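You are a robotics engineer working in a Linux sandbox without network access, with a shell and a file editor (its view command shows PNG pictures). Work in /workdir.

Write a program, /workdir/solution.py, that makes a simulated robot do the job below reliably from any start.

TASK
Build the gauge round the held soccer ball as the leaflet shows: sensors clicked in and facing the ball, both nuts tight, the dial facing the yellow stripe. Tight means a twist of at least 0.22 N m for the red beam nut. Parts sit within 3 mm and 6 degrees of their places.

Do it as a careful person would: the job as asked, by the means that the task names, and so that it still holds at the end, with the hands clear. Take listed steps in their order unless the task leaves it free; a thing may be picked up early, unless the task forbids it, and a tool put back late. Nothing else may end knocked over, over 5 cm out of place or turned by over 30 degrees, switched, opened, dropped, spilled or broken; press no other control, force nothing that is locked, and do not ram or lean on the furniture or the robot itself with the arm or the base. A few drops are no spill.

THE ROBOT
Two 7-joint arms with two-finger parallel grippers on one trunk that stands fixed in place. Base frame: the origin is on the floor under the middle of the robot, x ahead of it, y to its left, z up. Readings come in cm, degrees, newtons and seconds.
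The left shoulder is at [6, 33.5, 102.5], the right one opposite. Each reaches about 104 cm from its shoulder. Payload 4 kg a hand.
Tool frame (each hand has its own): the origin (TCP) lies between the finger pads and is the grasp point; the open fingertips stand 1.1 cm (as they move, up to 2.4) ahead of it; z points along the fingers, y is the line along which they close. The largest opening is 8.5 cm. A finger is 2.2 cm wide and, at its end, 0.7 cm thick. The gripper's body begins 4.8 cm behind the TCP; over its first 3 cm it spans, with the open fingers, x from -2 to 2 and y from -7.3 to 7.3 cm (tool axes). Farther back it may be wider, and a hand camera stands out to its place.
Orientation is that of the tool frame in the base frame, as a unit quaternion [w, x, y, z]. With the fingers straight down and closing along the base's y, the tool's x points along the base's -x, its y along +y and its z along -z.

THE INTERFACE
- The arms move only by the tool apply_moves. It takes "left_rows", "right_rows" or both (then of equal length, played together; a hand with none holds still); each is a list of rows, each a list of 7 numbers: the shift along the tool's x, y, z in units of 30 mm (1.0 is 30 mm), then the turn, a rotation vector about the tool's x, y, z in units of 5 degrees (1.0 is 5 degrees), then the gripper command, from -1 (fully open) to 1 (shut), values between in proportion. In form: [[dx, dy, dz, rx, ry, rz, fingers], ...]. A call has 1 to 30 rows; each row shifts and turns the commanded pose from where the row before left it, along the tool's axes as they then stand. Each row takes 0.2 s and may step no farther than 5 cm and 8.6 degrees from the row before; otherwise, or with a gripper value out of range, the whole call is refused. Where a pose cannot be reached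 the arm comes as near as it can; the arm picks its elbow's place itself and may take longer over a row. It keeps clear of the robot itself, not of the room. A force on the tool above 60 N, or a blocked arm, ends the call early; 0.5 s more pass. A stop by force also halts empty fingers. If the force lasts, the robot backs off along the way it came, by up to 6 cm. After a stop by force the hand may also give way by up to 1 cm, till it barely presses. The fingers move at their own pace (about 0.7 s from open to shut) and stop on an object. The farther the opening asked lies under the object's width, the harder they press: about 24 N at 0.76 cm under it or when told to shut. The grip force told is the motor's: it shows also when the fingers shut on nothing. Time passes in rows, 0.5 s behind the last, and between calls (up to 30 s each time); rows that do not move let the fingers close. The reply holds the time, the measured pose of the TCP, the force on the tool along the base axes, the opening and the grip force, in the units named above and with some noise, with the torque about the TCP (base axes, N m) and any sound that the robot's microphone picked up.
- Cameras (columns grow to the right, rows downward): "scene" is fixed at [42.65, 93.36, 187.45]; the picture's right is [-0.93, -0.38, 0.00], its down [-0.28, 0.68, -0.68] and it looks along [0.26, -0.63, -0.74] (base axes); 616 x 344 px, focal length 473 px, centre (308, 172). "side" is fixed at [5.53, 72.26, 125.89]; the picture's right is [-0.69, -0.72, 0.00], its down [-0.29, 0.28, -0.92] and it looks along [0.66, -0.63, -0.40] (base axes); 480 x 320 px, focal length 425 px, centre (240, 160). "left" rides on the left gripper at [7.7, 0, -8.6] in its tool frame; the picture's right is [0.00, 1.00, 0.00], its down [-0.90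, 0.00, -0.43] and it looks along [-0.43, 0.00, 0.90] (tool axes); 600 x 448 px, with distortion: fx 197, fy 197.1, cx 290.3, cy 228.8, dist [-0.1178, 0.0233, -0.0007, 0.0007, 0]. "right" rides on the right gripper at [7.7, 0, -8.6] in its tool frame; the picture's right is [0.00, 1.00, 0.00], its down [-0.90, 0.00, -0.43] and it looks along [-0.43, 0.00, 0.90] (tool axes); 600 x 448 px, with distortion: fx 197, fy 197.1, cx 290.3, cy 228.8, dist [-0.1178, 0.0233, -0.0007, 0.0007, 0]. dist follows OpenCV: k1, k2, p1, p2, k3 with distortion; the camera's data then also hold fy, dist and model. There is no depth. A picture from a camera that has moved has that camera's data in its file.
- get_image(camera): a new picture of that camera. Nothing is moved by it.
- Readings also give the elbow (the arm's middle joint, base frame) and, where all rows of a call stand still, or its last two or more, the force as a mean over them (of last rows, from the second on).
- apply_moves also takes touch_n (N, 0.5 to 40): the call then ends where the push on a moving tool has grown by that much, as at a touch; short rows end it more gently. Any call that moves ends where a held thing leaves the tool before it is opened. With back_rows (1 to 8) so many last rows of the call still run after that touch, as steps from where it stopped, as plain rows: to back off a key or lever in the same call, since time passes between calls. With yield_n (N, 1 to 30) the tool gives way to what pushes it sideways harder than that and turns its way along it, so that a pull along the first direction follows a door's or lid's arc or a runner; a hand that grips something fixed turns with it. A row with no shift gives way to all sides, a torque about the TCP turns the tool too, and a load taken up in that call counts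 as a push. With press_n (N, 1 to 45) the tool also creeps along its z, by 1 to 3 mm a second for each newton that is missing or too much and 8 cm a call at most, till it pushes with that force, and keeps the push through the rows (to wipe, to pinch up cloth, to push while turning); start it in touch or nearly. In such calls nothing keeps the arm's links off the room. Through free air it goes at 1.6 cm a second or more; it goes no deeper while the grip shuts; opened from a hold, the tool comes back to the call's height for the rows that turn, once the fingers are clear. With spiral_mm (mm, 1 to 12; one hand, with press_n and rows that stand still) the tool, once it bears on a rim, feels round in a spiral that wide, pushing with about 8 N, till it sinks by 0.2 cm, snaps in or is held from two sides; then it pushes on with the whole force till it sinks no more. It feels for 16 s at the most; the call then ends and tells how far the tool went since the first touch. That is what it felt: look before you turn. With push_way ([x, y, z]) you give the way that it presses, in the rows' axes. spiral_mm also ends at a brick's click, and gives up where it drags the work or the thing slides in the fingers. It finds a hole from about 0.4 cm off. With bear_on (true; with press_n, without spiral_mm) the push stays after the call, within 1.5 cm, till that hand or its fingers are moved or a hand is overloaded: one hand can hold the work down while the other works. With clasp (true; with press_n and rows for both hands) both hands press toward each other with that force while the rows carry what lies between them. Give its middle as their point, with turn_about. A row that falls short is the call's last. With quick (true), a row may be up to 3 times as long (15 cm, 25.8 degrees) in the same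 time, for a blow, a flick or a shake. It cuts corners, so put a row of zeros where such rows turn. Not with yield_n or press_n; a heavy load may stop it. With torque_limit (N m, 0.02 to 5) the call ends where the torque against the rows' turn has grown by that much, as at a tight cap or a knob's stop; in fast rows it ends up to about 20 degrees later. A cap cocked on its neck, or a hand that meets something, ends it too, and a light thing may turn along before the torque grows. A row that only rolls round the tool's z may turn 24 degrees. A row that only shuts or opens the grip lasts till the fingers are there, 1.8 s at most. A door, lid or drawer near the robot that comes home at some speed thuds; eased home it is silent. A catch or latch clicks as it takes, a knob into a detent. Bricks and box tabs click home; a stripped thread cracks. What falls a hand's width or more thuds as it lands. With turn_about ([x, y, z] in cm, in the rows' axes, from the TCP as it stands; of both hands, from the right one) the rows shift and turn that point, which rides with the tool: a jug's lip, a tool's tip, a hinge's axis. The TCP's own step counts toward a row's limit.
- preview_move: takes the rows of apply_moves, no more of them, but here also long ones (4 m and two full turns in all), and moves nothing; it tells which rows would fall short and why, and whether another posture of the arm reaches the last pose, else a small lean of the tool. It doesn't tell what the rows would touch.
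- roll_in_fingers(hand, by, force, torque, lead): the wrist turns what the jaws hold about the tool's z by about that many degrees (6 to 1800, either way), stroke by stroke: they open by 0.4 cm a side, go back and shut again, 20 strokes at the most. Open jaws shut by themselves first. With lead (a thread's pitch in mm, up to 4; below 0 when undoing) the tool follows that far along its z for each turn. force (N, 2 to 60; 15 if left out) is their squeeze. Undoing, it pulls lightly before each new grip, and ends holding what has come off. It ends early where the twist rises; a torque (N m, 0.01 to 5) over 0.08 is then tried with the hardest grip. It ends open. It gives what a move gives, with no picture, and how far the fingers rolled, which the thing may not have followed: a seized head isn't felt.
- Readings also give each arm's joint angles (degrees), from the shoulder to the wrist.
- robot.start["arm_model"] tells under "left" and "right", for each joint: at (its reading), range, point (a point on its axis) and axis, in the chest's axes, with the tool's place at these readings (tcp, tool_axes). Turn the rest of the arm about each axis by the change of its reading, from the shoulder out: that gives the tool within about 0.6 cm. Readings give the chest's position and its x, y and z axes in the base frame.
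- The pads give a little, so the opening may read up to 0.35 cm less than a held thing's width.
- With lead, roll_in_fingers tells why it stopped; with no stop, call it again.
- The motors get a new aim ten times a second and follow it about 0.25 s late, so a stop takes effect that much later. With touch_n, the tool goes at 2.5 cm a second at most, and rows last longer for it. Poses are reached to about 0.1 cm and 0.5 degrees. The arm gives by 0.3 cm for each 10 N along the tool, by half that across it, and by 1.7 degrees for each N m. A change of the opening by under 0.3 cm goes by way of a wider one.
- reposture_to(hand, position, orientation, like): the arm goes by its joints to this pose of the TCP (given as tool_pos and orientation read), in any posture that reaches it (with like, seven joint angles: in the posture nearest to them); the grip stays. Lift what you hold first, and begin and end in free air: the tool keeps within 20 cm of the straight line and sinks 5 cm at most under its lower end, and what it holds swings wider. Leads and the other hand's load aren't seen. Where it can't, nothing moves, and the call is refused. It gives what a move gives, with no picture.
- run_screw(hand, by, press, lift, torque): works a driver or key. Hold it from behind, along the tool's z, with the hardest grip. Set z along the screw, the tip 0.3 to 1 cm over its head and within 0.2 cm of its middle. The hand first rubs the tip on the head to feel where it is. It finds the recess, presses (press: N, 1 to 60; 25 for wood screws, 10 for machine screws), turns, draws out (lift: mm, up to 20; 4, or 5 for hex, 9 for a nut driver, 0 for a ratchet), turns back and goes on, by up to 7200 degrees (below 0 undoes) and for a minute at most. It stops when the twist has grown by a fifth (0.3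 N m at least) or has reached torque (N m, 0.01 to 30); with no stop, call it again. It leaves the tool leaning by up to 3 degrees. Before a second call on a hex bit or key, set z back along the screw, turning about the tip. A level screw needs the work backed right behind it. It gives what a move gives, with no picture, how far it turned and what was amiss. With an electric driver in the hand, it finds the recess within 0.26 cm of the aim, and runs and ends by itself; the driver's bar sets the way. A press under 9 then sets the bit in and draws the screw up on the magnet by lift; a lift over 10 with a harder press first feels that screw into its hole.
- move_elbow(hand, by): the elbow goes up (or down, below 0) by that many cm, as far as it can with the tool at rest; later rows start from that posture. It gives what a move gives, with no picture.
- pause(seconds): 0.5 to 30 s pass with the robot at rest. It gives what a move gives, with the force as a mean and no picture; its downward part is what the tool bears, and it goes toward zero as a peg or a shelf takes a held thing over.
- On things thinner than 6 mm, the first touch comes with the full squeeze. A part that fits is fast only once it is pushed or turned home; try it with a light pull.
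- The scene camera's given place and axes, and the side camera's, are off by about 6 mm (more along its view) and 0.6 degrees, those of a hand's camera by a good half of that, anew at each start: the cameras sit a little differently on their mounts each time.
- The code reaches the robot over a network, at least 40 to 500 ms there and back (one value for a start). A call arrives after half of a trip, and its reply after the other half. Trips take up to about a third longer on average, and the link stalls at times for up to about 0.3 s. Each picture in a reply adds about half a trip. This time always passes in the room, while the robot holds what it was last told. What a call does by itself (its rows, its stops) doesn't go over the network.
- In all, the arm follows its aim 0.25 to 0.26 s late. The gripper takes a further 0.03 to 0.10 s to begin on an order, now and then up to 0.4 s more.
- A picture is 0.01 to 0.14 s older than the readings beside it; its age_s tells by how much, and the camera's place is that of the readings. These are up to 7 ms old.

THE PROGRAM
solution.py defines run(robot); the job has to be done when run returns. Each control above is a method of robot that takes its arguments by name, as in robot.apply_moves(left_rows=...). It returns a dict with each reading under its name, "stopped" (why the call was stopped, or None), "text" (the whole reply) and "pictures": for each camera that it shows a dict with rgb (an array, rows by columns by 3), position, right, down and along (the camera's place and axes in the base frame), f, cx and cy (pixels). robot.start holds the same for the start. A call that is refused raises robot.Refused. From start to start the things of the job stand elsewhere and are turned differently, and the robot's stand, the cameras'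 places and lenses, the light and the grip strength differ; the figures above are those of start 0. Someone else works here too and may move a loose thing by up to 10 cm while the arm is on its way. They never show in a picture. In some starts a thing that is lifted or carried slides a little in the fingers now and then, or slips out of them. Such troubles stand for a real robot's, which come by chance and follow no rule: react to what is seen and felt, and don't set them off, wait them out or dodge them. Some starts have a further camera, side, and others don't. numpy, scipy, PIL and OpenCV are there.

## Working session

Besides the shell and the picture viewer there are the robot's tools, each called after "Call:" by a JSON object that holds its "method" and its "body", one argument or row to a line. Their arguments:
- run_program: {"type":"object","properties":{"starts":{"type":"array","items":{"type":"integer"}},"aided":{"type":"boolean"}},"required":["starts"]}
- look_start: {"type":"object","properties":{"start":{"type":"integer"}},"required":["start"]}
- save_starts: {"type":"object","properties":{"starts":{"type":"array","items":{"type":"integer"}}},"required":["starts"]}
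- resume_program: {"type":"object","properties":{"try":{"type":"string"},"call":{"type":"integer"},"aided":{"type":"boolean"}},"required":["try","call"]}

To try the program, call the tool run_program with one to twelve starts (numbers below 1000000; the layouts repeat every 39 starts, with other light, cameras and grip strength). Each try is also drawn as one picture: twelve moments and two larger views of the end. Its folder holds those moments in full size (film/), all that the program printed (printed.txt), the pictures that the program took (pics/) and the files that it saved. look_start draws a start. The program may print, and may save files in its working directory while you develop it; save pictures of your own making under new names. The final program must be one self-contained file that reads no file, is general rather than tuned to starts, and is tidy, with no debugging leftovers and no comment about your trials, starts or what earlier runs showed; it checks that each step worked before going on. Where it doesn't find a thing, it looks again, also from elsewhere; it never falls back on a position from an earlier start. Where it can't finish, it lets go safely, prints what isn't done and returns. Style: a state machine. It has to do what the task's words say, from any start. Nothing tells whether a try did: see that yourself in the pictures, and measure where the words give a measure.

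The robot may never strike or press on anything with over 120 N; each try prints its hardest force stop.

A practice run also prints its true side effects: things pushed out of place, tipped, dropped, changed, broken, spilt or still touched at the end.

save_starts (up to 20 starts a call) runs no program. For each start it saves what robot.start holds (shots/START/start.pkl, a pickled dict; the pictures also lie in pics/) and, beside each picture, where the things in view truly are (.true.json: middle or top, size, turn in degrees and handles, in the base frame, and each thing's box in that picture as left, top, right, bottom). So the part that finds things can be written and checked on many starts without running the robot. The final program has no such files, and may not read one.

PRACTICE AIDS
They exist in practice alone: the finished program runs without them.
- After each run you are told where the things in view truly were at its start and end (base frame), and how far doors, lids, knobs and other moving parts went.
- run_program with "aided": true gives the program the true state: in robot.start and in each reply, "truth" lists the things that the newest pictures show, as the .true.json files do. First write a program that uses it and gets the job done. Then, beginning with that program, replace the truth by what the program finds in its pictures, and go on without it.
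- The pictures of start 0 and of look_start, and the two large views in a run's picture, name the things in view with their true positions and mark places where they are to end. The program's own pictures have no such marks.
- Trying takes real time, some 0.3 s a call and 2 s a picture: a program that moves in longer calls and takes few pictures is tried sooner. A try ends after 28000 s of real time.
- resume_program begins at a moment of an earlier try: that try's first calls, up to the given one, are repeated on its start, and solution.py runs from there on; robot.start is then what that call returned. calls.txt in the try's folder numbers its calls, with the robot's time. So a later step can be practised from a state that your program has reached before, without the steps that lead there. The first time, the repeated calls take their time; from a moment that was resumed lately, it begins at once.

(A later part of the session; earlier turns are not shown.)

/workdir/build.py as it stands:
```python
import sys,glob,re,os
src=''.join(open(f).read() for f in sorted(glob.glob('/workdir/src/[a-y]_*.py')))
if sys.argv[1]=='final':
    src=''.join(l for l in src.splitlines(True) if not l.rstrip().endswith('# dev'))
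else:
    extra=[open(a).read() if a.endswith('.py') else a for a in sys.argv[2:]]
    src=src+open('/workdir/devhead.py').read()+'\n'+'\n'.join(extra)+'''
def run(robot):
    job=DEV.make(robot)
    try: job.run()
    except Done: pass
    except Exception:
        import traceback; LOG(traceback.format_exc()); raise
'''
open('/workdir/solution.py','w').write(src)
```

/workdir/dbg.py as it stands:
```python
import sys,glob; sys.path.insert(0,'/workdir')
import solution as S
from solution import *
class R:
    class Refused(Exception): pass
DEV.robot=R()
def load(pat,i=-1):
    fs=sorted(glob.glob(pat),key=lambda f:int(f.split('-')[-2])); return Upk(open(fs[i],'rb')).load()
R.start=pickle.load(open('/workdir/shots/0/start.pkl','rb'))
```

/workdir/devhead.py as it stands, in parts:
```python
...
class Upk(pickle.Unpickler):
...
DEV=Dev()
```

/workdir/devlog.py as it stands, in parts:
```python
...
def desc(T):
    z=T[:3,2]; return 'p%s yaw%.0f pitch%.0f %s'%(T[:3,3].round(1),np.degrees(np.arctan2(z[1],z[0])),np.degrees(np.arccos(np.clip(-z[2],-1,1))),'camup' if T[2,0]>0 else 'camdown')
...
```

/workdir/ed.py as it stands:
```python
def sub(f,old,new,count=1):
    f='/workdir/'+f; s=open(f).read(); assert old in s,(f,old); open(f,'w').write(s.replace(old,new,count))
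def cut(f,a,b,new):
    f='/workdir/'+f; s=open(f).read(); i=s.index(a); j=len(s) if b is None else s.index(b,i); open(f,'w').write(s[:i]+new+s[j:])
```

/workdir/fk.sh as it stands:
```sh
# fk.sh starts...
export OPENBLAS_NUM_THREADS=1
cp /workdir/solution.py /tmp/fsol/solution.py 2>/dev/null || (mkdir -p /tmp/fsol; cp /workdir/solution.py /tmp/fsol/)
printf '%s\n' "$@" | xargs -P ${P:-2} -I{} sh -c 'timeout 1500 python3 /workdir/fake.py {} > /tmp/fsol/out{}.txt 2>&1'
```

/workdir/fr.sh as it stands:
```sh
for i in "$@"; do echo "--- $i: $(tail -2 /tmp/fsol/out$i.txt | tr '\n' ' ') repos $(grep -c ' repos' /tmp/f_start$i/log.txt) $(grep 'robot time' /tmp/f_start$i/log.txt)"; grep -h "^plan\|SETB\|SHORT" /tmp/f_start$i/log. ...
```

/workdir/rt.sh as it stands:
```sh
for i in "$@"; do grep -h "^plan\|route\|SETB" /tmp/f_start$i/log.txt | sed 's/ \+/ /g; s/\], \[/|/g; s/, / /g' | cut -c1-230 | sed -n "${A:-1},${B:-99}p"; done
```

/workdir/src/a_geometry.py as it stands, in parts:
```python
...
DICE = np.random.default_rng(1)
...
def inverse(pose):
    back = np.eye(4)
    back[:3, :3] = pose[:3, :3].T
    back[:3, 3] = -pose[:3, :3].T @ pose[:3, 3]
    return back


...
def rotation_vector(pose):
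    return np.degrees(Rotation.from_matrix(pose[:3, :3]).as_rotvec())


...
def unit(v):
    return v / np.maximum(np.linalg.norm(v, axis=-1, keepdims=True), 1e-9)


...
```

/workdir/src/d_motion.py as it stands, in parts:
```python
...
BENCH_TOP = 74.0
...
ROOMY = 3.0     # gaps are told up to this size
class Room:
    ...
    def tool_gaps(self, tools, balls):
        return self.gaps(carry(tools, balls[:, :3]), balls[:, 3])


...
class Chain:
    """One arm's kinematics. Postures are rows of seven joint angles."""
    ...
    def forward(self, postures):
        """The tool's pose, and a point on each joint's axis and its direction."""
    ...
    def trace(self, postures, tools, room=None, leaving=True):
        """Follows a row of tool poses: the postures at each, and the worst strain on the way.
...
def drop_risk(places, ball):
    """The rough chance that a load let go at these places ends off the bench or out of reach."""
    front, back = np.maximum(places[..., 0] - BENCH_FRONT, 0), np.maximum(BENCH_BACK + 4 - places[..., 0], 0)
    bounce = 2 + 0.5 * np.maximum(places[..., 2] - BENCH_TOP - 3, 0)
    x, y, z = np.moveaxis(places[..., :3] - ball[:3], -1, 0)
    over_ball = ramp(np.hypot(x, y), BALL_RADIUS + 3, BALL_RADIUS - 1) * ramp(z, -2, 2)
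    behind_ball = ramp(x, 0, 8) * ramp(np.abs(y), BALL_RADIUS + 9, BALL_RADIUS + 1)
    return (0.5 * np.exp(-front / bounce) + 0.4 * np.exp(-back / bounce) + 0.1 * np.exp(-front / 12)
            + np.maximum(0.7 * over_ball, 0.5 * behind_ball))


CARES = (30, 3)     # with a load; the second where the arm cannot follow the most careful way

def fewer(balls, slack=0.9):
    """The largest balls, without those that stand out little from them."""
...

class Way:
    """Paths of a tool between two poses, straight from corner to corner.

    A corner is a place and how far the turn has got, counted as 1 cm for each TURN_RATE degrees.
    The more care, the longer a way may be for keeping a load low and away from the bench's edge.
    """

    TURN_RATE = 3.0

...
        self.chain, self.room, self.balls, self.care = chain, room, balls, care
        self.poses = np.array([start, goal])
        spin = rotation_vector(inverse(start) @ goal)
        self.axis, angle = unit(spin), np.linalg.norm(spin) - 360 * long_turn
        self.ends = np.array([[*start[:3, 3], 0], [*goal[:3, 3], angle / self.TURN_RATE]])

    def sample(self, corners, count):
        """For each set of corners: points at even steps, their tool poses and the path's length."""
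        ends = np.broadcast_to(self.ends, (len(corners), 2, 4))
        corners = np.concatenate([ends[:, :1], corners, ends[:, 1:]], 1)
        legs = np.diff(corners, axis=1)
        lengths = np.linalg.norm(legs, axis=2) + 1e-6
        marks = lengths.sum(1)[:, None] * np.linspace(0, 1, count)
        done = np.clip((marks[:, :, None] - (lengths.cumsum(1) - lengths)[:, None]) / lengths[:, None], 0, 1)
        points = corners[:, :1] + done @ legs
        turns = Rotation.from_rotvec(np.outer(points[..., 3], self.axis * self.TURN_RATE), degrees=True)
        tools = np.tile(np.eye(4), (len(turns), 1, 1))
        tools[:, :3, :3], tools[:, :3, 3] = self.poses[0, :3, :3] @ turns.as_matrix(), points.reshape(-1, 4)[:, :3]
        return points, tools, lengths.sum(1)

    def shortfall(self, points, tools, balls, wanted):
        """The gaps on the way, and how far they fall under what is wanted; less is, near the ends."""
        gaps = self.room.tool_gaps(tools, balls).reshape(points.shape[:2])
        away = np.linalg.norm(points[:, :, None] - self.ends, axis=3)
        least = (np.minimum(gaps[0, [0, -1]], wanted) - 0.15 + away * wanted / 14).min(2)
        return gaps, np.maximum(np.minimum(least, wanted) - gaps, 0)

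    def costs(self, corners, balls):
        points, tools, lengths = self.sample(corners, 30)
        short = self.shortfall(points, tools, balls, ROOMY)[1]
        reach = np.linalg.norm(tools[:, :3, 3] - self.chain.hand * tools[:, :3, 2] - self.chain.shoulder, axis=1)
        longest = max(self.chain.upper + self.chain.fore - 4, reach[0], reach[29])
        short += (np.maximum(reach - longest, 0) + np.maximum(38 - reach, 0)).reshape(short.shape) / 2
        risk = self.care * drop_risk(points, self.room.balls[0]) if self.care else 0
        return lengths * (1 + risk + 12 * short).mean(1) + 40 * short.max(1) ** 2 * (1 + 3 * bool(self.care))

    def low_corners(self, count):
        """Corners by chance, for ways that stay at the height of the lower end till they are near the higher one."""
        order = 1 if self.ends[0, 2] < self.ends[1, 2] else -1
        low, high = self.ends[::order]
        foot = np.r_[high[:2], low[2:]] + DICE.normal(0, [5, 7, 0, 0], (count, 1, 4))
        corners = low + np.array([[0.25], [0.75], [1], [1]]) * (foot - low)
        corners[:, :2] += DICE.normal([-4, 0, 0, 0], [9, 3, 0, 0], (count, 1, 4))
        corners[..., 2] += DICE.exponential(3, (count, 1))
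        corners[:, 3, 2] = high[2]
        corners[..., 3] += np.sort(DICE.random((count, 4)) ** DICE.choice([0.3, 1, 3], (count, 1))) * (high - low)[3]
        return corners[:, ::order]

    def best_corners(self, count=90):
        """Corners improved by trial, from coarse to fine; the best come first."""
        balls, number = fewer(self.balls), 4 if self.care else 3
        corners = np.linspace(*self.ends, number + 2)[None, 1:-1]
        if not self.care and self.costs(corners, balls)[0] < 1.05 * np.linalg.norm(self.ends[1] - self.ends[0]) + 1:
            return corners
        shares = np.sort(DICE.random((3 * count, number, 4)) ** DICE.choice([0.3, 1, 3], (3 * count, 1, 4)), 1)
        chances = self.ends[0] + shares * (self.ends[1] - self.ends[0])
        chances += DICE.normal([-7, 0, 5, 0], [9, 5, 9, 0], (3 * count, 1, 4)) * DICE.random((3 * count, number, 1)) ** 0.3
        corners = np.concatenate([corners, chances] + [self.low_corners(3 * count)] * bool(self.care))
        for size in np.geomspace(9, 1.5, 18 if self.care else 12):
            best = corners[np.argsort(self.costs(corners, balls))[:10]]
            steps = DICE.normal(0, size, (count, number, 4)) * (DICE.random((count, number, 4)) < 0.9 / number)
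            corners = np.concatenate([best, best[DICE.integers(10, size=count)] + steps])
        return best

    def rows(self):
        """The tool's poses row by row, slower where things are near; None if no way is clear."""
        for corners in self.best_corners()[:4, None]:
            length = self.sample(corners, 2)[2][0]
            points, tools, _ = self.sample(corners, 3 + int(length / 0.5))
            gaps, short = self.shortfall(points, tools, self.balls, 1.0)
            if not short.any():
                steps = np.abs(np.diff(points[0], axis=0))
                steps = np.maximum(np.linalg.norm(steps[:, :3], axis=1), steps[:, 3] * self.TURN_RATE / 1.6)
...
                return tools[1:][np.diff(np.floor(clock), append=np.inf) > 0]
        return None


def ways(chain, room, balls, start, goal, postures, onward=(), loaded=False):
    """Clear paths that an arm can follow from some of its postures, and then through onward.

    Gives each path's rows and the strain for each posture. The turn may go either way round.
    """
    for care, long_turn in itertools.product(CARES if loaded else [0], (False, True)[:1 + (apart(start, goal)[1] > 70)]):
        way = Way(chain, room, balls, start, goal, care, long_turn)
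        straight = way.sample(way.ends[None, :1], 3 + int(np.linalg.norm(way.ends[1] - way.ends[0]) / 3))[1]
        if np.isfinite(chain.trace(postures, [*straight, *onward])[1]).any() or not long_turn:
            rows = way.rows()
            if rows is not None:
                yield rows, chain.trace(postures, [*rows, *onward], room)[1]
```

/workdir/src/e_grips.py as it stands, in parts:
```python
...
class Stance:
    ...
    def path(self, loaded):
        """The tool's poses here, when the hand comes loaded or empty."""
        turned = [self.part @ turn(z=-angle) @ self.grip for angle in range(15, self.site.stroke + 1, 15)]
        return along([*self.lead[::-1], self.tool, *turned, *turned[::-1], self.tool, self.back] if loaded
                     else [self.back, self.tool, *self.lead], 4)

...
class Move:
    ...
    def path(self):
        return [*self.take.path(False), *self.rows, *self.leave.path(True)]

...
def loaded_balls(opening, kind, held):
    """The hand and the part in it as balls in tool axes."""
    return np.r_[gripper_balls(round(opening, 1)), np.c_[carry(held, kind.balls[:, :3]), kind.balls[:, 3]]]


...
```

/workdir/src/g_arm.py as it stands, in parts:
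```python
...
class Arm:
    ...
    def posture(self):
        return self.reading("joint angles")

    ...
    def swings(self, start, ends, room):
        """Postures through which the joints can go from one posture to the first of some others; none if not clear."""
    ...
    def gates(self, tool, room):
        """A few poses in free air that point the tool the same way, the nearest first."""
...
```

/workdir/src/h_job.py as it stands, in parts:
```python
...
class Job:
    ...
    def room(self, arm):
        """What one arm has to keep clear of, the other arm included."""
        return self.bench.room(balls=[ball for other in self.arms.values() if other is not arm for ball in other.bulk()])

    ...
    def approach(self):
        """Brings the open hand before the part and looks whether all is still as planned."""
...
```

```bash
cd /workdir && cat > t4.py <<'EOF'
from dbg import *
import glob,time
f=[g for g in glob.glob('/tmp/f_start19/st_*-approach.pkl')]; f.sort(key=lambda g:int(g.split('-')[-2]))
DEV.robot=type('R',(),dict(start=pickle.load(open('shots/19/start.pkl','rb'))))()
for k in map(int,sys.argv[1:]):
  job=Upk(open(f[k],'rb')).load(); print(job.step.name)
  m=job.move; take,leave=m.take,m.leave; balls=loaded_balls(m.width,m.part.kind,inverse(take.grip))
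  print(desc(take.top),desc(leave.top),take.strain,leave.strain)
  for care,lt in itertools.product((30,30,30,3),(False,)):
    t=time.time(); w=Way(m.arm.chain,take.site.room,balls,take.top,leave.top,care,lt); rows=w.rows()
    if rows is None: print(care,None); continue
    st=m.arm.chain.trace(take.last_postures,[*rows,*leave.path(True)],take.site.room)[1]
    print(care,len(rows),'risk %.1f'%drop_risk(rows[:,:3,3],job.bench.ball).sum(),st.min().round(2),'%.1fs'%(time.time()-t),' '.join('%.0f,%.0f,%.0f/%.0f'%(*r[:3,3],np.degrees(np.arctan2(r[1,2],r[0,2]))) for r in rows[::4]))
EOF
export OPENBLAS_NUM_THREADS=1; python3 t4.py 3 5 7 9
```

```text
left spacer
p[ 74.1 -49.1  82.7] yaw-13 pitch60 camup p[ 71.2   7.7 113.5] yaw0 pitch60 camup 0.0 0.0
30 31 risk 9.3 0.01 1.9s 73,-48,85/-13 70,-42,93/-13 68,-36,101/-13 65,-30,108/-13 61,-20,111/-12 58,-11,113/-11 61,-1,114/-2 68,6,114/2
30 32 risk 9.6 0.08 1.5s 74,-47,84/-11 73,-40,92/-3 69,-36,100/-4 65,-30,106/-5 61,-20,109/-4 58,-11,112/-2 59,-3,114/-1 67,4,114/-0
30 31 risk 9.6 0.16 1.6s 74,-48,85/-11 71,-43,93/-4 68,-37,101/1 65,-30,109/1 61,-21,112/-0 59,-11,113/2 60,-2,114/3 68,5,114/1
3 29 risk 13.4 0.13 1.6s 74,-48,85/-13 73,-43,94/-11 72,-38,103/-10 70,-32,111/-13 69,-23,114/-9 69,-13,114/-6 69,-2,114/-2 71,8,114/-0
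right carrier
p[ 56.4 -25.1  80.2] yaw-30 pitch70 camup p[ 71.8 -27.7 111. ] yaw90 pitch70 camup 0.2832952443034671 1.0784423756385095
30 41 risk 12.4 1.15 1.8s 58,-24,81/-32 59,-24,91/-34 60,-25,101/-36 62,-24,107/-25 65,-23,111/-8 67,-23,114/8 68,-24,114/24 69,-25,113/41 70,-26,112/59 71,-27,112/74 72,-28,111/90
30 40 risk 11.9 1.14 1.9s 57,-25,83/-32 60,-24,92/-38 61,-24,103/-36 63,-26,111/-22 67,-27,113/-5 69,-27,113/12 70,-27,113/28 70,-27,112/46 71,-28,112/62 71,-28,111/78
30 44 risk 11.9 1.4 1.8s 57,-26,82/-33 61,-30,91/-47 64,-33,99/-54 66,-33,103/-37 67,-33,107/-20 69,-32,111/-4 72,-31,115/13 72,-29,115/30 71,-28,113/46 71,-28,112/64 72,-28,111/80
3 45 risk 12.6 1.16 1.8s 57,-25,81/-34 59,-27,84/-51 61,-30,93/-44 64,-33,102/-35 66,-35,111/-25 67,-33,112/-8 68,-31,113/8 69,-30,114/25 69,-29,114/42 70,-29,113/59 71,-28,112/74 72,-28,111/90
left carrier
p[ 56.2 -25.   80.3] yaw-30 pitch60 camup p[ 71.8   8.3 111.1] yaw-90 pitch60 camup 0.0 0.024115478763875462
30 32 risk 8.1 0.03 2.0s 56,-24,80/-33 54,-20,81/-50 55,-11,82/-65 56,-1,82/-78 59,8,85/-87 64,13,93/-88 65,13,103/-90 67,11,112/-92
30 37 risk 7.2 0.03 1.7s 56,-23,80/-34 56,-15,81/-50 55,-6,82/-67 58,3,83/-73 62,13,83/-71 65,21,83/-63 67,20,93/-70 69,19,103/-78 71,17,112/-85 72,8,111/-90
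30 35 risk 6.9 0.03 1.8s 56,-23,81/-34 55,-12,82/-50 55,-3,82/-65 59,7,82/-74 64,16,83/-78 68,23,87/-81 69,21,97/-83 70,19,107/-86 71,13,112/-89
3 23 risk 8.0 0.04 1.7s 56,-24,83/-32 58,-21,92/-42 58,-16,100/-54 57,-9,105/-70 61,-0,109/-84 68,5,113/-87
left sensor
p[ 57.4 -46.7  87.2] yaw-3 pitch35 camup p[67.7  3.3 96.9] yaw-5 pitch35 camup 0.11486184092907935 0.0
30 24 risk 6.4 0.0 1.5s 59,-45,87/-5 62,-35,88/-7 60,-26,91/-7 57,-16,94/-9 57,-7,97/-9 62,1,98/-7
30 24 risk 6.5 0.01 1.3s 58,-44,88/-3 62,-35,89/-5 62,-26,92/-7 58,-18,97/-9 58,-7,99/-4 62,1,99/-3
30 24 risk 6.7 0.0 1.4s 59,-45,88/-3 63,-37,93/-4 63,-27,94/-3 58,-18,97/-2 56,-8,99/-3 62,1,100/-8
3 25 risk 6.8 0.0 1.2s 59,-45,88/-3 64,-37,92/-3 62,-27,94/-4 59,-18,97/-5 57,-8,98/-5 60,1,99/-4 68,3,97/-5
```

```bash
cd /workdir && cat > e1.py <<'EOF'
from ed import *
f='src/d_motion.py'
sub(f,'bounce = 2 + 0.5 * np.maximum(places[..., 2] - BENCH_TOP - 3, 0)','bounce = 0.5 + 0.5 * np.maximum(places[..., 2] - BENCH_TOP - 4, 0)')
sub(f,'''(0.5 * np.exp(-front / bounce) + 0.4 * np.exp(-back / bounce) + 0.1 * np.exp(-front / 12)
            + np.maximum(0.7 * over_ball, 0.5 * behind_ball))''','''(0.7 * np.exp(-front / bounce) + 0.4 * np.exp(-back / bounce) + 0.06 * np.exp(-front / 12) + bounce / 200
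            + np.maximum(0.6 * over_ball, 0.5 * behind_ball))''')
EOF
python3 e1.py; python3 build.py dev; export OPENBLAS_NUM_THREADS=1; sed -i 's/(30,30,30,3)/(30,30,30)/' t4.py; python3 t4.py 0 3 5 7 9 10 11 12 13 14
```

```text
right post
p[75.7 17.7 80.7] yaw8 pitch10 camup p[ 70.1 -27.3  96.9] yaw-0 pitch100 camup 0.0 0.38035022201997526
30 30 risk 8.2 0.39 2.0s 75,17,82/7 71,17,86/4 66,11,91/3 62,4,95/3 58,-4,101/2 58,-14,101/1 60,-23,100/1 69,-27,97/0
30 27 risk 8.2 0.38 1.9s 75,17,82/7 70,11,89/4 65,6,96/3 60,0,103/2 57,-10,101/2 61,-19,102/1 67,-26,101/1
30 32 risk 9.6 0.38 1.9s 74,18,82/7 67,20,85/5 64,20,90/4 61,11,93/3 59,1,96/3 56,-9,99/2 56,-18,101/2 64,-23,99/1
left spacer
p[ 74.1 -49.1  82.7] yaw-13 pitch60 camup p[ 71.2   7.7 113.5] yaw0 pitch60 camup 0.0 0.0
30 29 risk 14.7 0.12 1.6s 74,-48,85/-13 74,-43,94/-12 73,-38,103/-11 73,-32,112/-10 72,-23,114/-8 72,-13,114/-5 72,-3,114/-3 71,8,114/-0
30 32 risk 14.3 0.06 1.8s 76,-48,83/-11 82,-45,87/-6 79,-42,97/-5 76,-38,106/-4 77,-30,111/-2 76,-20,112/-1 74,-9,113/-1 72,1,113/-0
30 31 risk 11.5 0.0 1.7s 74,-49,85/-17 72,-45,93/-28 68,-37,98/-25 64,-28,102/-21 60,-18,104/-15 57,-9,107/-9 60,-1,112/-6 67,5,114/-2
right carrier
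p[ 56.4 -25.1  80.2] yaw-30 pitch70 camup p[ 71.8 -27.7 111. ] yaw90 pitch70 camup 0.2832952443034671 1.0784423756385095
30 39 risk 15.5 1.2 1.8s 57,-25,83/-31 59,-23,92/-35 61,-21,101/-35 62,-22,107/-18 66,-24,112/-2 67,-25,113/15 68,-26,112/31 69,-26,112/48 70,-27,112/64 71,-27,111/81
30 43 risk 17.8 1.12 1.5s 57,-25,83/-31 59,-24,93/-37 61,-22,103/-43 63,-22,108/-35 65,-22,110/-18 67,-23,112/-2 68,-23,113/16 70,-24,114/31 71,-24,115/48 72,-25,114/65 72,-27,112/82
30 39 risk 15.2 1.14 1.9s 57,-25,83/-31 60,-23,92/-35 61,-23,103/-30 63,-24,109/-18 67,-26,112/-1 70,-27,113/15 71,-27,113/32 71,-27,112/49 71,-27,112/65 72,-28,111/83
left carrier
p[ 56.2 -25.   80.3] yaw-30 pitch60 camup p[ 71.8   8.3 111.1] yaw-90 pitch60 camup 0.0 0.024115478763875462
30 39 risk 6.6 0.03 1.6s 56,-23,80/-34 56,-16,81/-50 55,-9,82/-67 57,-1,82/-77 60,10,83/-83 65,19,82/-92 68,22,87/-96 68,20,97/-93 68,18,107/-90 71,12,111/-90
30 37 risk 6.9 0.03 1.8s 56,-23,80/-33 56,-15,81/-50 55,-7,82/-67 57,2,82/-78 60,12,82/-82 62,22,80/-77 64,18,90/-81 65,15,100/-86 67,12,110/-91 72,8,111/-90
30 32 risk 7.2 0.03 1.6s 56,-24,80/-33 56,-18,81/-50 55,-11,81/-67 56,-2,83/-74 59,7,86/-73 62,13,92/-74 63,10,101/-79 66,8,111/-85
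left sensor
p[ 57.4 -46.7  87.2] yaw-3 pitch35 camup p[67.7  3.3 96.9] yaw-5 pitch35 camup 0.11486184092907935 0.0
30 26 risk 7.3 0.0 1.5s 59,-45,87/-3 65,-37,84/-3 62,-28,88/-5 59,-19,93/-8 57,-10,97/-8 58,-0,97/-4 67,3,97/-5
30 25 risk 7.8 0.01 1.2s 59,-45,87/-3 63,-35,87/-3 62,-27,91/-2 59,-19,97/-1 58,-10,101/-3 61,-1,99/-4 68,3,97/-5
30 25 risk 7.1 0.0 1.4s 59,-45,87/-3 64,-36,86/-1 61,-27,89/-2 58,-18,93/-4 57,-9,97/-8 59,0,96/-5 68,3,97/-5
beam
p[72.3 32.7 80.1] yaw5 pitch55 camup p[ 71.8  -8.7 109.4] yaw-90 pitch55 camup 0.055056667887835024 0.3791716307737842
30 28 risk 9.3 0.32 1.7s 73,32,81/1 75,28,86/-15 77,24,90/-32 77,20,98/-45 75,15,107/-57 73,7,111/-70 73,-3,111/-84
30 36 risk 8.5 0.32 1.9s 73,32,80/1 75,30,81/-16 77,28,82/-31 79,28,83/-48 80,26,86/-64 80,20,94/-69 79,13,102/-75 77,6,109/-81 74,-2,111/-87
30 32 risk 9.5 0.4 1.9s 72,31,80/1 72,23,82/-15 73,21,85/-32 74,19,88/-49 76,16,96/-62 79,13,105/-73 76,5,112/-82 73,-4,110/-88
right nut
p[ 56.4 -32.4  80.7] yaw104 pitch30 camup p[ 71.6 -27.6 110.5] yaw60 pitch30 camup 0.0 0.0
30 17 risk 4.0 0.0 1.2s 58,-33,81/100 64,-34,87/89 67,-34,98/81 64,-31,107/71 72,-28,110/60
30 23 risk 3.9 0.0 1.2s 59,-33,81/102 66,-35,81/90 71,-39,85/76 72,-38,95/69 71,-35,105/63 71,-30,111/60
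30 18 risk 4.0 0.0 1.3s 58,-33,81/100 63,-34,84/87 65,-34,94/81 66,-34,105/72 70,-29,111/62
left nut
p[56.   9.7 80.4] yaw27 pitch40 camup p[ 71.3   7.4 110.2] yaw30 pitch40 camup 0.0 0.0
30 17 risk 4.3 0.0 1.7s 58,10,81/30 64,11,88/36 65,11,98/32 64,8,108/33 71,7,110/30
30 18 risk 4.1 0.0 1.3s 58,11,80/23 65,13,84/27 65,11,94/27 65,10,105/28 69,8,110/30
30 17 risk 4.2 0.0 1.5s 58,10,82/27 65,13,88/28 65,13,98/28 66,12,108/28 71,7,110/30
bush
p[58.3  0.4 80.8] yaw-73 pitch60 camup p[ 71.5  -8.5 109.4] yaw-75 pitch60 camup 0.0 0.0
30 15 risk 8.9 0.0 1.3s 58,1,83/-73 58,-1,93/-74 60,-2,103/-75 68,-7,109/-75
30 16 risk 10.0 0.0 1.4s 58,-0,83/-73 57,-2,93/-73 60,-2,102/-73 67,-7,109/-73
30 16 risk 9.1 0.0 1.4s 59,1,83/-73 60,2,93/-74 61,-1,103/-76 67,-5,109/-72
dial
p[ 58.4 -53.4  87.5] yaw-3 pitch30 camup p[ 71.4  -9.8 115. ] yaw0 pitch30 camup 0.0 0.0
30 25 risk 10.2 0.0 1.5s 61,-53,88/-4 67,-45,87/-4 67,-37,92/-2 65,-31,99/-0 66,-26,108/-2 68,-19,114/-2 71,-10,115/0
30 23 risk 10.2 0.0 1.5s 60,-52,88/-3 67,-44,89/-5 66,-36,96/-9 66,-30,104/-6 66,-23,111/-4 69,-15,115/-1
30 29 risk 10.0 0.0 1.4s 61,-53,88/-5 70,-50,86/-7 77,-46,88/-5 79,-42,97/-4 78,-36,106/-4 76,-29,113/-4 74,-20,115/-2 71,-10,115/0
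```

```bash
cd /workdir && python3 - <<'EOF'
import pickle,numpy as np
s=pickle.load(open('shots/0/start.pkl','rb')); print(s['arm_model']['right']['range'])
from dbg import *
c=Chain(s,'right'); print(c.upper,c.fore,c.hand,c.shoulder)
EOF
sed -i 's/np.maximum(38 - reach, 0)/np.maximum(33 - reach, 0)/' src/d_motion.py; python3 build.py dev; export OPENBLAS_NUM_THREADS=1; python3 t4.py 3 9 13
```

```text
[[-175.0, 175.0], [-126.0, 126.0], [-175.0, 175.0], [2.0, 145.0], [-175.0, 175.0], [-117.0, 117.0], [-175.0, 175.0]]
42.07487630554071 31.428574616047 30.95000099828235 [  5.96 -32.99 102.49]
left spacer
p[ 74.1 -49.1  82.7] yaw-13 pitch60 camup p[ 71.2   7.7 113.5] yaw0 pitch60 camup 0.0 0.0
30 29 risk 11.2 0.05 2.1s 73,-47,84/-13 69,-40,90/-14 65,-33,96/-15 63,-25,102/-9 59,-16,106/-10 59,-7,111/-7 64,1,113/-4 71,8,114/-0
30 31 risk 11.1 0.06 2.1s 73,-48,84/-16 68,-41,87/-21 65,-32,90/-18 62,-24,96/-19 59,-16,103/-17 58,-9,109/-13 61,-1,113/-8 69,6,113/-2
30 30 risk 11.2 0.12 1.9s 73,-47,84/-12 69,-39,89/-8 65,-31,94/-4 62,-23,99/-5 57,-15,105/-1 58,-7,111/-2 63,0,113/-1 71,7,114/-0
left sensor
p[ 57.4 -46.7  87.2] yaw-3 pitch35 camup p[67.7  3.3 96.9] yaw-5 pitch35 camup 0.11486184092907935 0.0
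30 29 risk 4.2 0.03 1.7s 58,-44,87/-3 60,-35,84/-5 59,-25,83/-5 56,-15,84/-5 57,-5,83/-6 60,5,82/-7 63,6,89/-5 68,3,97/-5
30 28 risk 3.9 0.03 1.7s 58,-45,87/-1 61,-35,84/9 59,-25,83/7 56,-15,82/-2 56,-6,82/-7 61,3,85/-5 63,5,91/-9
30 25 risk 4.8 0.09 1.5s 57,-44,87/-2 58,-34,84/2 58,-24,82/6 56,-14,83/1 55,-4,84/-5 61,2,91/-6 68,3,97/-5
bush
p[58.3  0.4 80.8] yaw-73 pitch60 camup p[ 71.5  -8.5 109.4] yaw-75 pitch60 camup 0.0 0.0
30 16 risk 8.4 0.0 1.3s 59,1,83/-73 61,2,93/-74 62,2,103/-75 66,-3,110/-76
30 18 risk 8.5 0.0 1.3s 60,2,82/-70 63,4,90/-66 63,3,100/-71 64,0,109/-75 71,-7,110/-75
30 17 risk 9.1 0.0 1.2s 59,1,83/-72 61,2,93/-70 62,2,103/-68 66,-3,109/-72 71,-9,109/-75
```

```bash
cd /workdir && cat > e1.py <<'EOF'
from ed import *
f='src/d_motion.py'
cut(f,'class Way:','def ways(','''class Way:
    """Paths of a tool between two poses, straight from corner to corner.

    A corner is a place, how far the turn has got and how far the tool dips on top of that; turns count as
    1 cm for each TURN_RATE degrees. The more care, the longer a way may be for keeping a load where it
    could drop without being lost.
    """

    TURN_RATE = 3.0

    def __init__(self, chain, room, balls, start, goal, care=0, long_turn=False):
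        self.chain, self.room, self.balls, self.care = chain, room, balls, care
        self.poses = np.array([start, goal])
        spin = rotation_vector(inverse(start) @ goal)
        self.axis, angle = unit(spin), np.linalg.norm(spin) - 360 * long_turn
        self.ends = np.array([[*start[:3, 3], 0, 0], [*goal[:3, 3], angle / self.TURN_RATE, 0]])

    def sample(self, corners, count):
        """For each set of corners: points at even steps, their tool poses and the path's length."""
        ends = np.broadcast_to(self.ends, (len(corners), 2, 5))
        corners = np.concatenate([ends[:, :1], corners, ends[:, 1:]], 1)
        legs = np.diff(corners, axis=1)
        lengths = np.linalg.norm(legs, axis=2) + 1e-6
        marks = lengths.sum(1)[:, None] * np.linspace(0, 1, count)
        done = np.clip((marks[:, :, None] - (lengths.cumsum(1) - lengths)[:, None]) / lengths[:, None], 0, 1)
        points = corners[:, :1] + done @ legs
        turns, dips = (Rotation.from_rotvec(np.outer(points[..., i], axis) * self.TURN_RATE, degrees=True).as_matrix()
                       for i, axis in ((3, self.axis), (4, [0, 1, 0])))
        tools = np.tile(np.eye(4), (len(turns), 1, 1))
        tools[:, :3, :3], tools[:, :3, 3] = dips @ self.poses[0, :3, :3] @ turns, points.reshape(-1, 5)[:, :3]
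        return points, tools, lengths.sum(1)

    def shortfall(self, points, tools, balls, wanted):
        """The gaps on the way, and how far they fall under what is wanted; less is, near the ends."""
        gaps = self.room.tool_gaps(tools, balls).reshape(points.shape[:2])
        away = np.linalg.norm(points[:, :, None] - self.ends, axis=3)
        least = (np.minimum(gaps[0, [0, -1]], wanted) - 0.15 + away * wanted / 14).min(2)
        return gaps, np.maximum(np.minimum(least, wanted) - gaps, 0)

    def costs(self, corners, balls):
        points, tools, lengths = self.sample(corners, 30)
        short = self.shortfall(points, tools, balls, ROOMY)[1]
        reach = np.linalg.norm(tools[:, :3, 3] - self.chain.hand * tools[:, :3, 2] - self.chain.shoulder, axis=1)
        longest = max(self.chain.upper + self.chain.fore - 4, reach[0], reach[29])
        shortest = 34 if self.care > CARES[-1] else 38
        short += (np.maximum(reach - longest, 0) + np.maximum(shortest - reach, 0)).reshape(short.shape) / 2
        risk = self.care * drop_risk(points, self.room.balls[0]) if self.care else 0
        return lengths * (1 + risk + 12 * short).mean(1) + 40 * short.max(1) ** 2 * (1 + 3 * bool(self.care))

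    def low_corners(self, count):
        """Corners by chance, for ways that stay at the height of the lower end till they are near the higher one."""
        order = 1 if self.ends[0, 2] < self.ends[1, 2] else -1
        low, high = self.ends[::order]
        foot = np.r_[high[:2], low[2:]] + DICE.normal(0, [5, 7, 0, 0, 0], (count, 1, 5))
        corners = low + np.array([[0.3], [0.75], [1], [1]]) * (foot - low)
        corners[:, :2] += DICE.normal([-7, 0, 0, 0, 3], [7, 3, 0, 0, 4], (count, 1, 5))
        corners[..., 2] += DICE.exponential(3, (count, 1))
        corners[:, 3, 2] = high[2]
        corners[..., 3] += np.sort(DICE.random((count, 4)) ** DICE.choice([0.3, 1, 3], (count, 1))) * (high - low)[3]
        return corners[:, ::order]

    def improved(self, corners, rounds, count=90):
        """Corners improved by trial, from coarse to fine, and their costs; the best come first."""
        balls, free = fewer(self.balls), np.array([1, 1, 1, 1, self.care > CARES[-1]])
        for size in np.geomspace(9, 1.5, rounds):
            costs = self.costs(corners, balls)
            best = corners[np.argsort(costs)[:10]]
            shape = count, *best.shape[1:]
            steps = DICE.normal(0, size, shape) * free * (DICE.random(shape) < 0.9 / shape[1])
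            corners = np.concatenate([best, best[DICE.integers(10, size=count)] + steps])
        return best, np.sort(costs)[:10]

    def best_corners(self, count=270):
        """A few good sets of corners, the best first."""
        corners = np.linspace(*self.ends, 5)[None, 1:-1]
        if not self.care and self.costs(corners, fewer(self.balls))[0] < 1.05 * np.linalg.norm(self.ends[1] - self.ends[0]) + 1:
            return [corners]
        shares = np.sort(DICE.random((count, 3, 5)) ** DICE.choice([0.3, 1, 3], (count, 1, 5)), 1)
        chances = self.ends[0] + shares * (self.ends[1] - self.ends[0])
        chances += DICE.normal([-7, 0, 5, 0, 0], [9, 5, 9, 0, 0], (count, 1, 5)) * DICE.random((count, 3, 1)) ** 0.3
        families = [self.improved(np.concatenate([corners, chances]), 12)]
        if self.care > CARES[-1]:
            families.append(self.improved(self.low_corners(count), 18))
        return [corners[None] for best, _ in sorted(families, key=lambda family: family[1][0]) for corners in best[:4]]

    def rows(self):
        """The tool's poses row by row, slower where things are near; None if no way is clear."""
        for corners in self.best_corners():
            length = self.sample(corners, 2)[2][0]
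            points, tools, _ = self.sample(corners, 3 + int(length / 0.5))
            gaps, short = self.shortfall(points, tools, self.balls, 1.0)
            if not short.any():
                steps = np.abs(np.diff(points[0], axis=0))
                steps = np.maximum(np.linalg.norm(steps[:, :3], axis=1), steps[:, 3:].sum(1) * self.TURN_RATE / 1.6)
                clock = np.cumsum(steps / np.clip(0.8 + gaps[0, 1:], 1, 2.6 if self.care else 3.8))
                return tools[1:][np.diff(np.floor(clock), append=np.inf) > 0]
        return None


''')
EOF
python3 e1.py; python3 build.py dev; export OPENBLAS_NUM_THREADS=1; python3 t4.py 3 5 9 11 13 14
```

```text
left spacer
p[ 74.1 -49.1  82.7] yaw-13 pitch60 camup p[ 71.2   7.7 113.5] yaw0 pitch60 camup 0.0 0.0
30 41 risk 8.5 0.09 3.0s 73,-47,83/-13 67,-39,86/-15 61,-30,88/-19 59,-21,87/-17 56,-11,86/-16 57,-1,85/-16 62,8,86/-20 66,14,90/-18 68,15,100/-6 70,15,111/6 71,8,114/-0
30 38 risk 8.5 0.12 3.0s 73,-47,83/-13 67,-39,87/-10 62,-30,87/-10 59,-21,85/-11 56,-11,83/-13 57,-2,85/-17 61,7,89/-23 63,10,97/-15 65,11,108/-6 69,9,114/-0
30 39 risk 9.8 0.16 3.0s 73,-47,84/-12 68,-39,87/-10 62,-31,91/-7 59,-21,88/-9 56,-12,85/-10 55,-3,84/-10 59,5,89/-6 63,13,95/-3 65,12,105/-4 67,11,115/-4
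right carrier
p[ 56.4 -25.1  80.2] yaw-30 pitch70 camup p[ 71.8 -27.7 111. ] yaw90 pitch70 camup 0.2832952443034671 1.0784423756385095
30 43 risk 6.5 1.23 2.9s 57,-25,81/-29 59,-26,84/-24 64,-35,83/-21 67,-37,85/-9 71,-39,86/1 74,-41,88/11 76,-41,91/21 77,-38,98/36 77,-35,105/52 77,-32,112/68 73,-29,111/84
30 52 risk 5.6 inf 2.9s 58,-27,81/-31 64,-34,84/-36 65,-35,84/-29 67,-37,85/-22 69,-38,86/-14 70,-40,87/-5 72,-40,88/10 75,-39,88/25 78,-38,88/37 80,-37,89/49 80,-36,95/59 77,-35,105/69 74,-33,113/78
30 43 risk 10.0 1.18 2.8s 58,-26,81/-30 64,-33,85/-30 70,-42,88/-30 72,-42,90/-15 74,-41,95/-1 75,-39,103/14 76,-38,109/28 76,-36,113/44 75,-34,112/58 74,-31,112/71 72,-29,111/85
left sensor
p[ 57.4 -46.7  87.2] yaw-3 pitch35 camup p[67.7  3.3 96.9] yaw-5 pitch35 camup 0.11486184092907935 0.0
30 35 risk 4.2 0.2 2.4s 59,-46,87/-5 64,-41,86/-13 65,-34,85/-15 60,-24,83/-11 56,-15,81/-7 57,-6,82/-5 61,4,85/-4 63,8,88/-4 66,4,95/-5
30 31 risk 4.3 0.03 2.4s 58,-45,87/-1 59,-34,84/10 60,-25,81/19 58,-18,81/10 56,-11,82/-0 57,-3,84/-7 63,5,87/-10 66,4,95/-6
30 25 risk 5.2 0.03 2.3s 58,-44,87/-4 60,-35,85/-8 60,-25,85/-7 57,-15,87/2 57,-4,87/-1 61,3,91/-3 68,3,97/-5
right nut
p[ 56.4 -32.4  80.7] yaw104 pitch30 camup p[ 71.6 -27.6 110.5] yaw60 pitch30 camup 0.0 0.0
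30 23 risk 4.1 0.01 1.9s 58,-33,81/106 64,-35,84/110 68,-38,87/89 71,-38,95/73 72,-36,105/63 72,-31,112/58
30 22 risk 4.2 0.0 1.8s 58,-33,82/104 63,-35,84/92 66,-38,86/71 67,-37,95/65 67,-34,105/65 70,-29,110/62
30 21 risk 4.1 0.0 1.9s 57,-32,81/101 63,-33,82/84 67,-37,89/68 68,-36,99/62 68,-33,109/61 72,-28,110/60
bush
p[58.3  0.4 80.8] yaw-73 pitch60 camup p[ 71.5  -8.5 109.4] yaw-75 pitch60 camup 0.0 0.0
30 22 risk 9.1 0.0 2.2s 59,1,81/-75 61,6,82/-76 62,4,91/-63 62,2,101/-69 63,-1,110/-75 71,-8,109/-75
30 18 risk 8.9 0.0 2.0s 59,1,81/-77 60,2,90/-78 61,2,100/-73 64,0,109/-71 70,-7,110/-74
30 17 risk 9.2 0.0 2.1s 59,1,83/-70 61,3,93/-59 63,2,103/-65 66,-3,110/-73 71,-9,109/-75
dial
p[ 58.4 -53.4  87.5] yaw-3 pitch30 camup p[ 71.4  -9.8 115. ] yaw0 pitch30 camup 0.0 0.0
30 24 risk 11.0 0.0 2.3s 59,-51,88/-4 63,-42,89/-5 65,-36,95/-0 65,-30,103/2 66,-24,112/-1 69,-15,114/-1
30 27 risk 11.1 0.0 2.1s 60,-52,88/-3 66,-45,89/-2 66,-39,91/2 66,-35,97/5 66,-29,106/1 66,-23,114/-3 70,-14,115/-1
30 23 risk 10.4 0.0 2.1s 59,-51,88/-2 64,-42,90/1 65,-35,95/-0 66,-29,103/-1 66,-23,112/-2 70,-14,115/-1
```

```bash
cd /workdir && sed -i 's/^CARES = (30, 3)     # with a load; the second where the arm cannot follow the most careful way/CARES = (30, 20, 3)     # with a load, one after the other till the arm can follow the way/' src/d_motion.py && python3 build.py dev && time sh fk.sh 18 27 && sh fr.sh 18 27 | grep -e "---\|SHORT\|SETB"; sh rt.sh 27
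```

```text
--- 18: right carrier: the right arm finds no way to its next place The gauge is built.  repos 38 robot time 735.82 cpu 275.71
SETBACK the right arm finds no way to its next place
--- 27: The gauge is built.  repos 58 robot time 724.43 cpu 198.42
plan True left 4.50 0.11 p[71.3 16.1 76.9] yaw-19 pitch0 camup 4.80 -> p[ 70.4 -27.3 89.2] yaw-0 pitch90 camup 4.80
 route 34 risk 9.5 [[71 16 81|68 14 85|66 12 88|64 11 91|61 9 94|59 7 97|58 0 99|58 -8 100|58 -15 101|62 -21 100|68 -27 99|70 -27 97]]
plan True left 3.58 0.26 p[68.8 27.2 76.9] yaw-27 pitch0 camup 4.80 -> p[70.4 7.7 87.2] yaw0 pitch90 camup 4.80
 route 27 risk 1.9 [[69 27 81|71 26 83|73 25 85|75 25 87|75 22 88|74 19 90|73 17 91|74 15 94|72 10 95]]
plan True right 3.18 0.26 p[ 78.7 -41.6 79.2] yaw-31 pitch60 camup 5.80 -> p[ 71.2 -27.3 85.4] yaw-0 pitch60 camup 5.80
 route 19 risk 3.7 [[77 -43 84|73 -44 87|72 -43 91|72 -40 97|72 -37 104|72 -33 111|71 -27 114]]
plan True right 5.91 0.26 p[ 83.7 -34. 79.9] yaw3 pitch60 camdown 5.80 -> p[70. 7.7 86.1] yaw-0 pitch60 camdown 5.80
 route 51 risk 9.7 [[83 -35 84|79 -38 86|74 -43 88|69 -44 90|66 -37 89|63 -30 88|60 -23 86|57 -16 85|54 -9 84|58 -2 86|61 5 87|65 12 89|68 18 90|69 18 97|69 17 104|69 15 112|69 11 114]]
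plan False right 15.41 0.13 p[ 68.4 -53.1 77.2] yaw-58 pitch30 camup 6.20 -> p[ 56.2 -18. 77.2] yaw-30 pitch30 camup 6.20
 route 25 risk 1.2 [[69 -52 81|72 -49 84|71 -48 84|70 -46 85|69 -45 86|66 -38 85|63 -31 84|58 -25 82|56 -18 81]]
plan True right 5.69 0.91 p[ 56.3 -18. 77. ] yaw-30 pitch80 camup 6.20 -> p[ 71.8 -27.8 89.2] yaw90 pitch80 camup 6.20
 route 47 risk 11.2 [[57 -20 81|60 -27 83|64 -33 85|67 -36 87|70 -38 90|73 -41 92|76 -42 96|79 -39 103|82 -37 110|82 -36 112|81 -34 112|79 -33 112|77 -32 112|76 -31 112|74 -29 112|72 -28 111]]
plan False right 7.98 0.41 p[ 66.3 -38. 77.2] yaw106 pitch20 camup 6.20 -> p[62. 16.9 77.2] yaw90 pitch20 camup 6.20
 route 49 risk 5.4 [[67 -38 81|68 -39 80|68 -39 81|68 -39 82|67 -38 84|67 -38 85|67 -38 86|65 -35 85|63 -31 84|61 -27 83|60 -24 82|57 -17 84|54 -10 86|54 -3 86|57 4 84|60 11 82|62 17 81]]
plan True left 2.72 0.02 p[62. 18.1 76.8] yaw-90 pitch60 camup 6.20 -> p[71.8 8.3 89. ] yaw-90 pitch60 camup 6.20
 route 17 risk 4.6 [[63 18 81|65 17 87|64 14 94|64 12 102|66 10 109|71 8 111]]
plan True right 6.73 0.21 p[ 60.1 -38.8 82.2] yaw170 pitch25 camup 4.20 -> p[ 70.1 -23.2 93.4] yaw6 pitch25 camup 2.80
 route 48 risk 5.4 [[60 -39 87|62 -38 86|62 -36 86|63 -35 85|64 -34 85|64 -34 85|64 -35 84|64 -36 84|64 -37 84|64 -38 84|64 -36 85|63 -33 87|63 -30 89|63 -27 91|63 -24 93|66 -23 96]]
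plan True right 6.37 0.24 p[ 55.7 -43.6 82.2] yaw-10 pitch35 camup 3.40 -> p[70.2 3.6 93.4] yaw-5 pitch35 camup 2.80
 route 30 risk 4.0 [[57 -41 87|60 -35 85|60 -27 83|58 -20 82|57 -13 81|57 -5 81|60 2 83|61 7 85|61 4 91|65 3 95]]
plan True left 6.33 0.43 p[73.9 33.3 76.6] yaw4 pitch55 camup 4.80 -> p[ 71.8 -8.7 105.6] yaw-90 pitch55 camup 4.80
 route 30 risk 9.6 [[74 31 81|73 25 85|73 19 89|75 19 93|77 20 97|78 18 101|76 14 107|75 9 112|74 3 112|72 -5 110]]
plan True right 5.87 0.00 p[ 59.5 -29.6 77.2] yaw72 pitch30 camup 5.20 -> p[ 71.6 -27.6 107.8] yaw60 pitch30 camup 5.20
 route 23 risk 3.9 [[60 -31 82|62 -35 85|66 -38 85|71 -39 86|71 -38 93|71 -37 101|72 -35 109|72 -29 110]]
plan True left 6.93 0.22 p[58. 9.8 76.9] yaw-60 pitch40 camup 5.20 -> p[ 71.3 7.4 107.5] yaw30 pitch40 camup 5.20
 route 27 risk 4.6 [[58 10 80|59 9 80|61 8 80|62 8 81|63 7 84|64 7 89|64 6 97|65 6 105|68 7 110]]
plan True right 5.36 0.00 p[56.5 3.4 77.3] yaw-32 pitch60 camup 4.40 -> p[ 70.7 -9.2 107. ] yaw-30 pitch60 camup 4.40
 route 16 risk 8.2 [[58 4 83|61 5 90|62 4 97|63 2 105|66 -4 109|71 -9 109]]
plan True right 3.99 0.06 p[ 55.7 -50.3 82.5] yaw-10 pitch30 camup 7.40 -> p[ 71.4 -9.8 109. ] yaw0 pitch30 camup 7.40
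 route 27 risk 10.9 [[58 -49 88|65 -46 89|72 -43 90|75 -41 96|77 -39 104|77 -35 110|76 -29 114|74 -21 114|72 -14 115]]
real	4m49.808s
user	7m46.972s
sys	0m7.447s
```

```bash
cd /workdir && grep -n "SETB" -B14 -A8 /tmp/f_start18/log.txt | cut -c1-220; cat > t2.py <<'EOF'
from dbg import *
DEV.robot=type('R',(),dict(start=pickle.load(open('shots/18/start.pkl','rb'))))()
for c in glob.glob(sys.argv[1]):
    job=Upk(open(c,'rb')).load(); arm=job.arm; mv=job.move; room=job.room(arm); goal=mv.take.back
    print(c,desc(goal),'now',arm.posture.round(),'\n   want',mv.postures.round().tolist()[:3],'elbow',arm.chain.forward(mv.postures)[1][:3,3].round().tolist())
    print('own',arm.chain.trace(mv.postures,mv.path,room)[1],arm.chain.trace(mv.postures,mv.path,mv.take.site.room)[1],arm.chain.trace(mv.postures,mv.path)[1])
    for gate in arm.gates(goal,room):
        rows=Way(arm.chain,room,arm.balls(),gate,goal).rows()
        if rows is None: print('  gate',gate[:3,3],'no rows'); continue
        trail,strains=arm.chain.trace(mv.postures,[*rows[::-1],gate]); starts=trail[-1,np.isfinite(strains)]
        s2=arm.chain.trace(starts,[gate,*rows,*mv.path],room)[1] if len(starts) else None
        print('  gate',gate[:3,3],len(rows),strains,s2, None if s2 is None else [len(arm.swings(arm.posture,starts[i:i+1],room)) for i in range(len(starts))])
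EOF
export OPENBLAS_NUM_THREADS=1; python3 t2.py '/tmp/f_start18/st_*recover.pkl'
```

```text
259-  #136 t278.1 r apply1  p[ 56.364 -18.056  80.688] F[0, 0, 0] T[0, 0, 0.5] w4.4/0 J[68, 66, 79, 105, -69, 54, 1]  snap
260-  #137 t280.1 r apply16 {'touch_n': 5} p[ 56.364 -18.056  77.188] F[0, 0, 0] T[0, 0, 0.5] w4.4/0 J[67, 69, 75, 106, -74, 51, 3] touch snap
261-height -0.00
262-== right carrier/release n 137 cpu 149 mem 173
263-  #138 t281.2 r apply1  p[ 56.364 -18.056  77.188] F[0, 0, 0] T[0, 0, 0.5] w6.2/0 J[67, 69, 75, 106, -74, 51, 3]  snap
264-  #139 t282.9 r apply4  p[ 53.995 -16.688  84.705] F[0, 0, 0] T[0, 0, 0.5] w6.2/0 J[73, 62, 83, 106, -64, 57, -2]  snap
265-== right carrier/inspect n 139 cpu 149 mem 173
266-== right carrier/next_step n 139 cpu 149 mem 173
267-== right carrier/plan n 139 cpu 149 mem 173
268-plan True right 5.39 1.20 p[ 56.4 -18.1  76.7] yaw-30 pitch70 camup 6.20 -> p[ 71.8 -27.7  88.9] yaw90 pitch70 camup 6.20
269-  route 42 risk 8.6 [[57, -20, 81], [59, -27, 83], [62, -34, 85], [67, -38, 85], [71, -40, 86], [72, -39, 90], [73, -38, 95], [74, -37, 99], [76, -36, 104], [77, -35, 108], [78, -33, 112], [76, -32, 112], [74, -30, 1
270-== right carrier/approach n 139 cpu 156 mem 175
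271-  #140 t284.0 r apply1  p[ 53.995 -16.688  84.705] F[0, 0, 0] T[0, 0, 0.5] w6.2/0 J[73, 62, 83, 106, -64, 57, -2]  snap
272-  strain inf 1.80
273:SETBACK the right arm finds no way to its next place
274-== right carrier/recover n 140 cpu 159 mem 175
275-== right carrier/look_round n 140 cpu 159 mem 175
276-== right carrier/next_step n 140 cpu 159 mem 175
277-== right carrier/plan n 140 cpu 159 mem 175
278-plan True right 6.83 1.43 p[ 56.4 -18.1  76.7] yaw-30 pitch70 camdown 6.20 -> p[ 71.8 -27.7  88.9] yaw90 pitch70 camdown 6.20
279-  route 50 risk 11.2 [[57, -19, 81], [59, -22, 84], [60, -25, 86], [62, -28, 89], [64, -32, 91], [66, -35, 92], [68, -38, 93], [70, -40, 94], [72, -43, 95], [74, -44, 97], [74, -42, 101], [73, -40, 104], [73, -37, 10
280-== right carrier/approach n 140 cpu 179 mem 175
281-  #141 t285.1 r apply1  p[ 53.995 -16.688  84.705] F[0, 0, 0] T[0, 0, 0.5] w6.2/0 J[73, 62, 83, 106, -64, 57, -2]  snap
/tmp/f_start18/st_140-284.0-84-recover.pkl p[ 49.9 -14.3  79.5] yaw-30 pitch70 camup now [ 73.  62.  83. 106. -64.  57.  -2.] 
   want [[83.0, 68.0, 31.0, 117.0, -103.0, -42.0, 5.0]] elbow [[11.0, 6.0, 118.0]]
own [1.61] [1.61] [1.12]
  gate [ 54.   0. 111.] 10 [0.] [inf] [0]
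  gate [ 54. -15. 122.] 12 [0.] [inf] [0]
  gate [ 62. -30. 122.] 13 [0.] [inf] [0]
  gate [ 38.   0. 100.] 8 [0.] [inf] [0]
```

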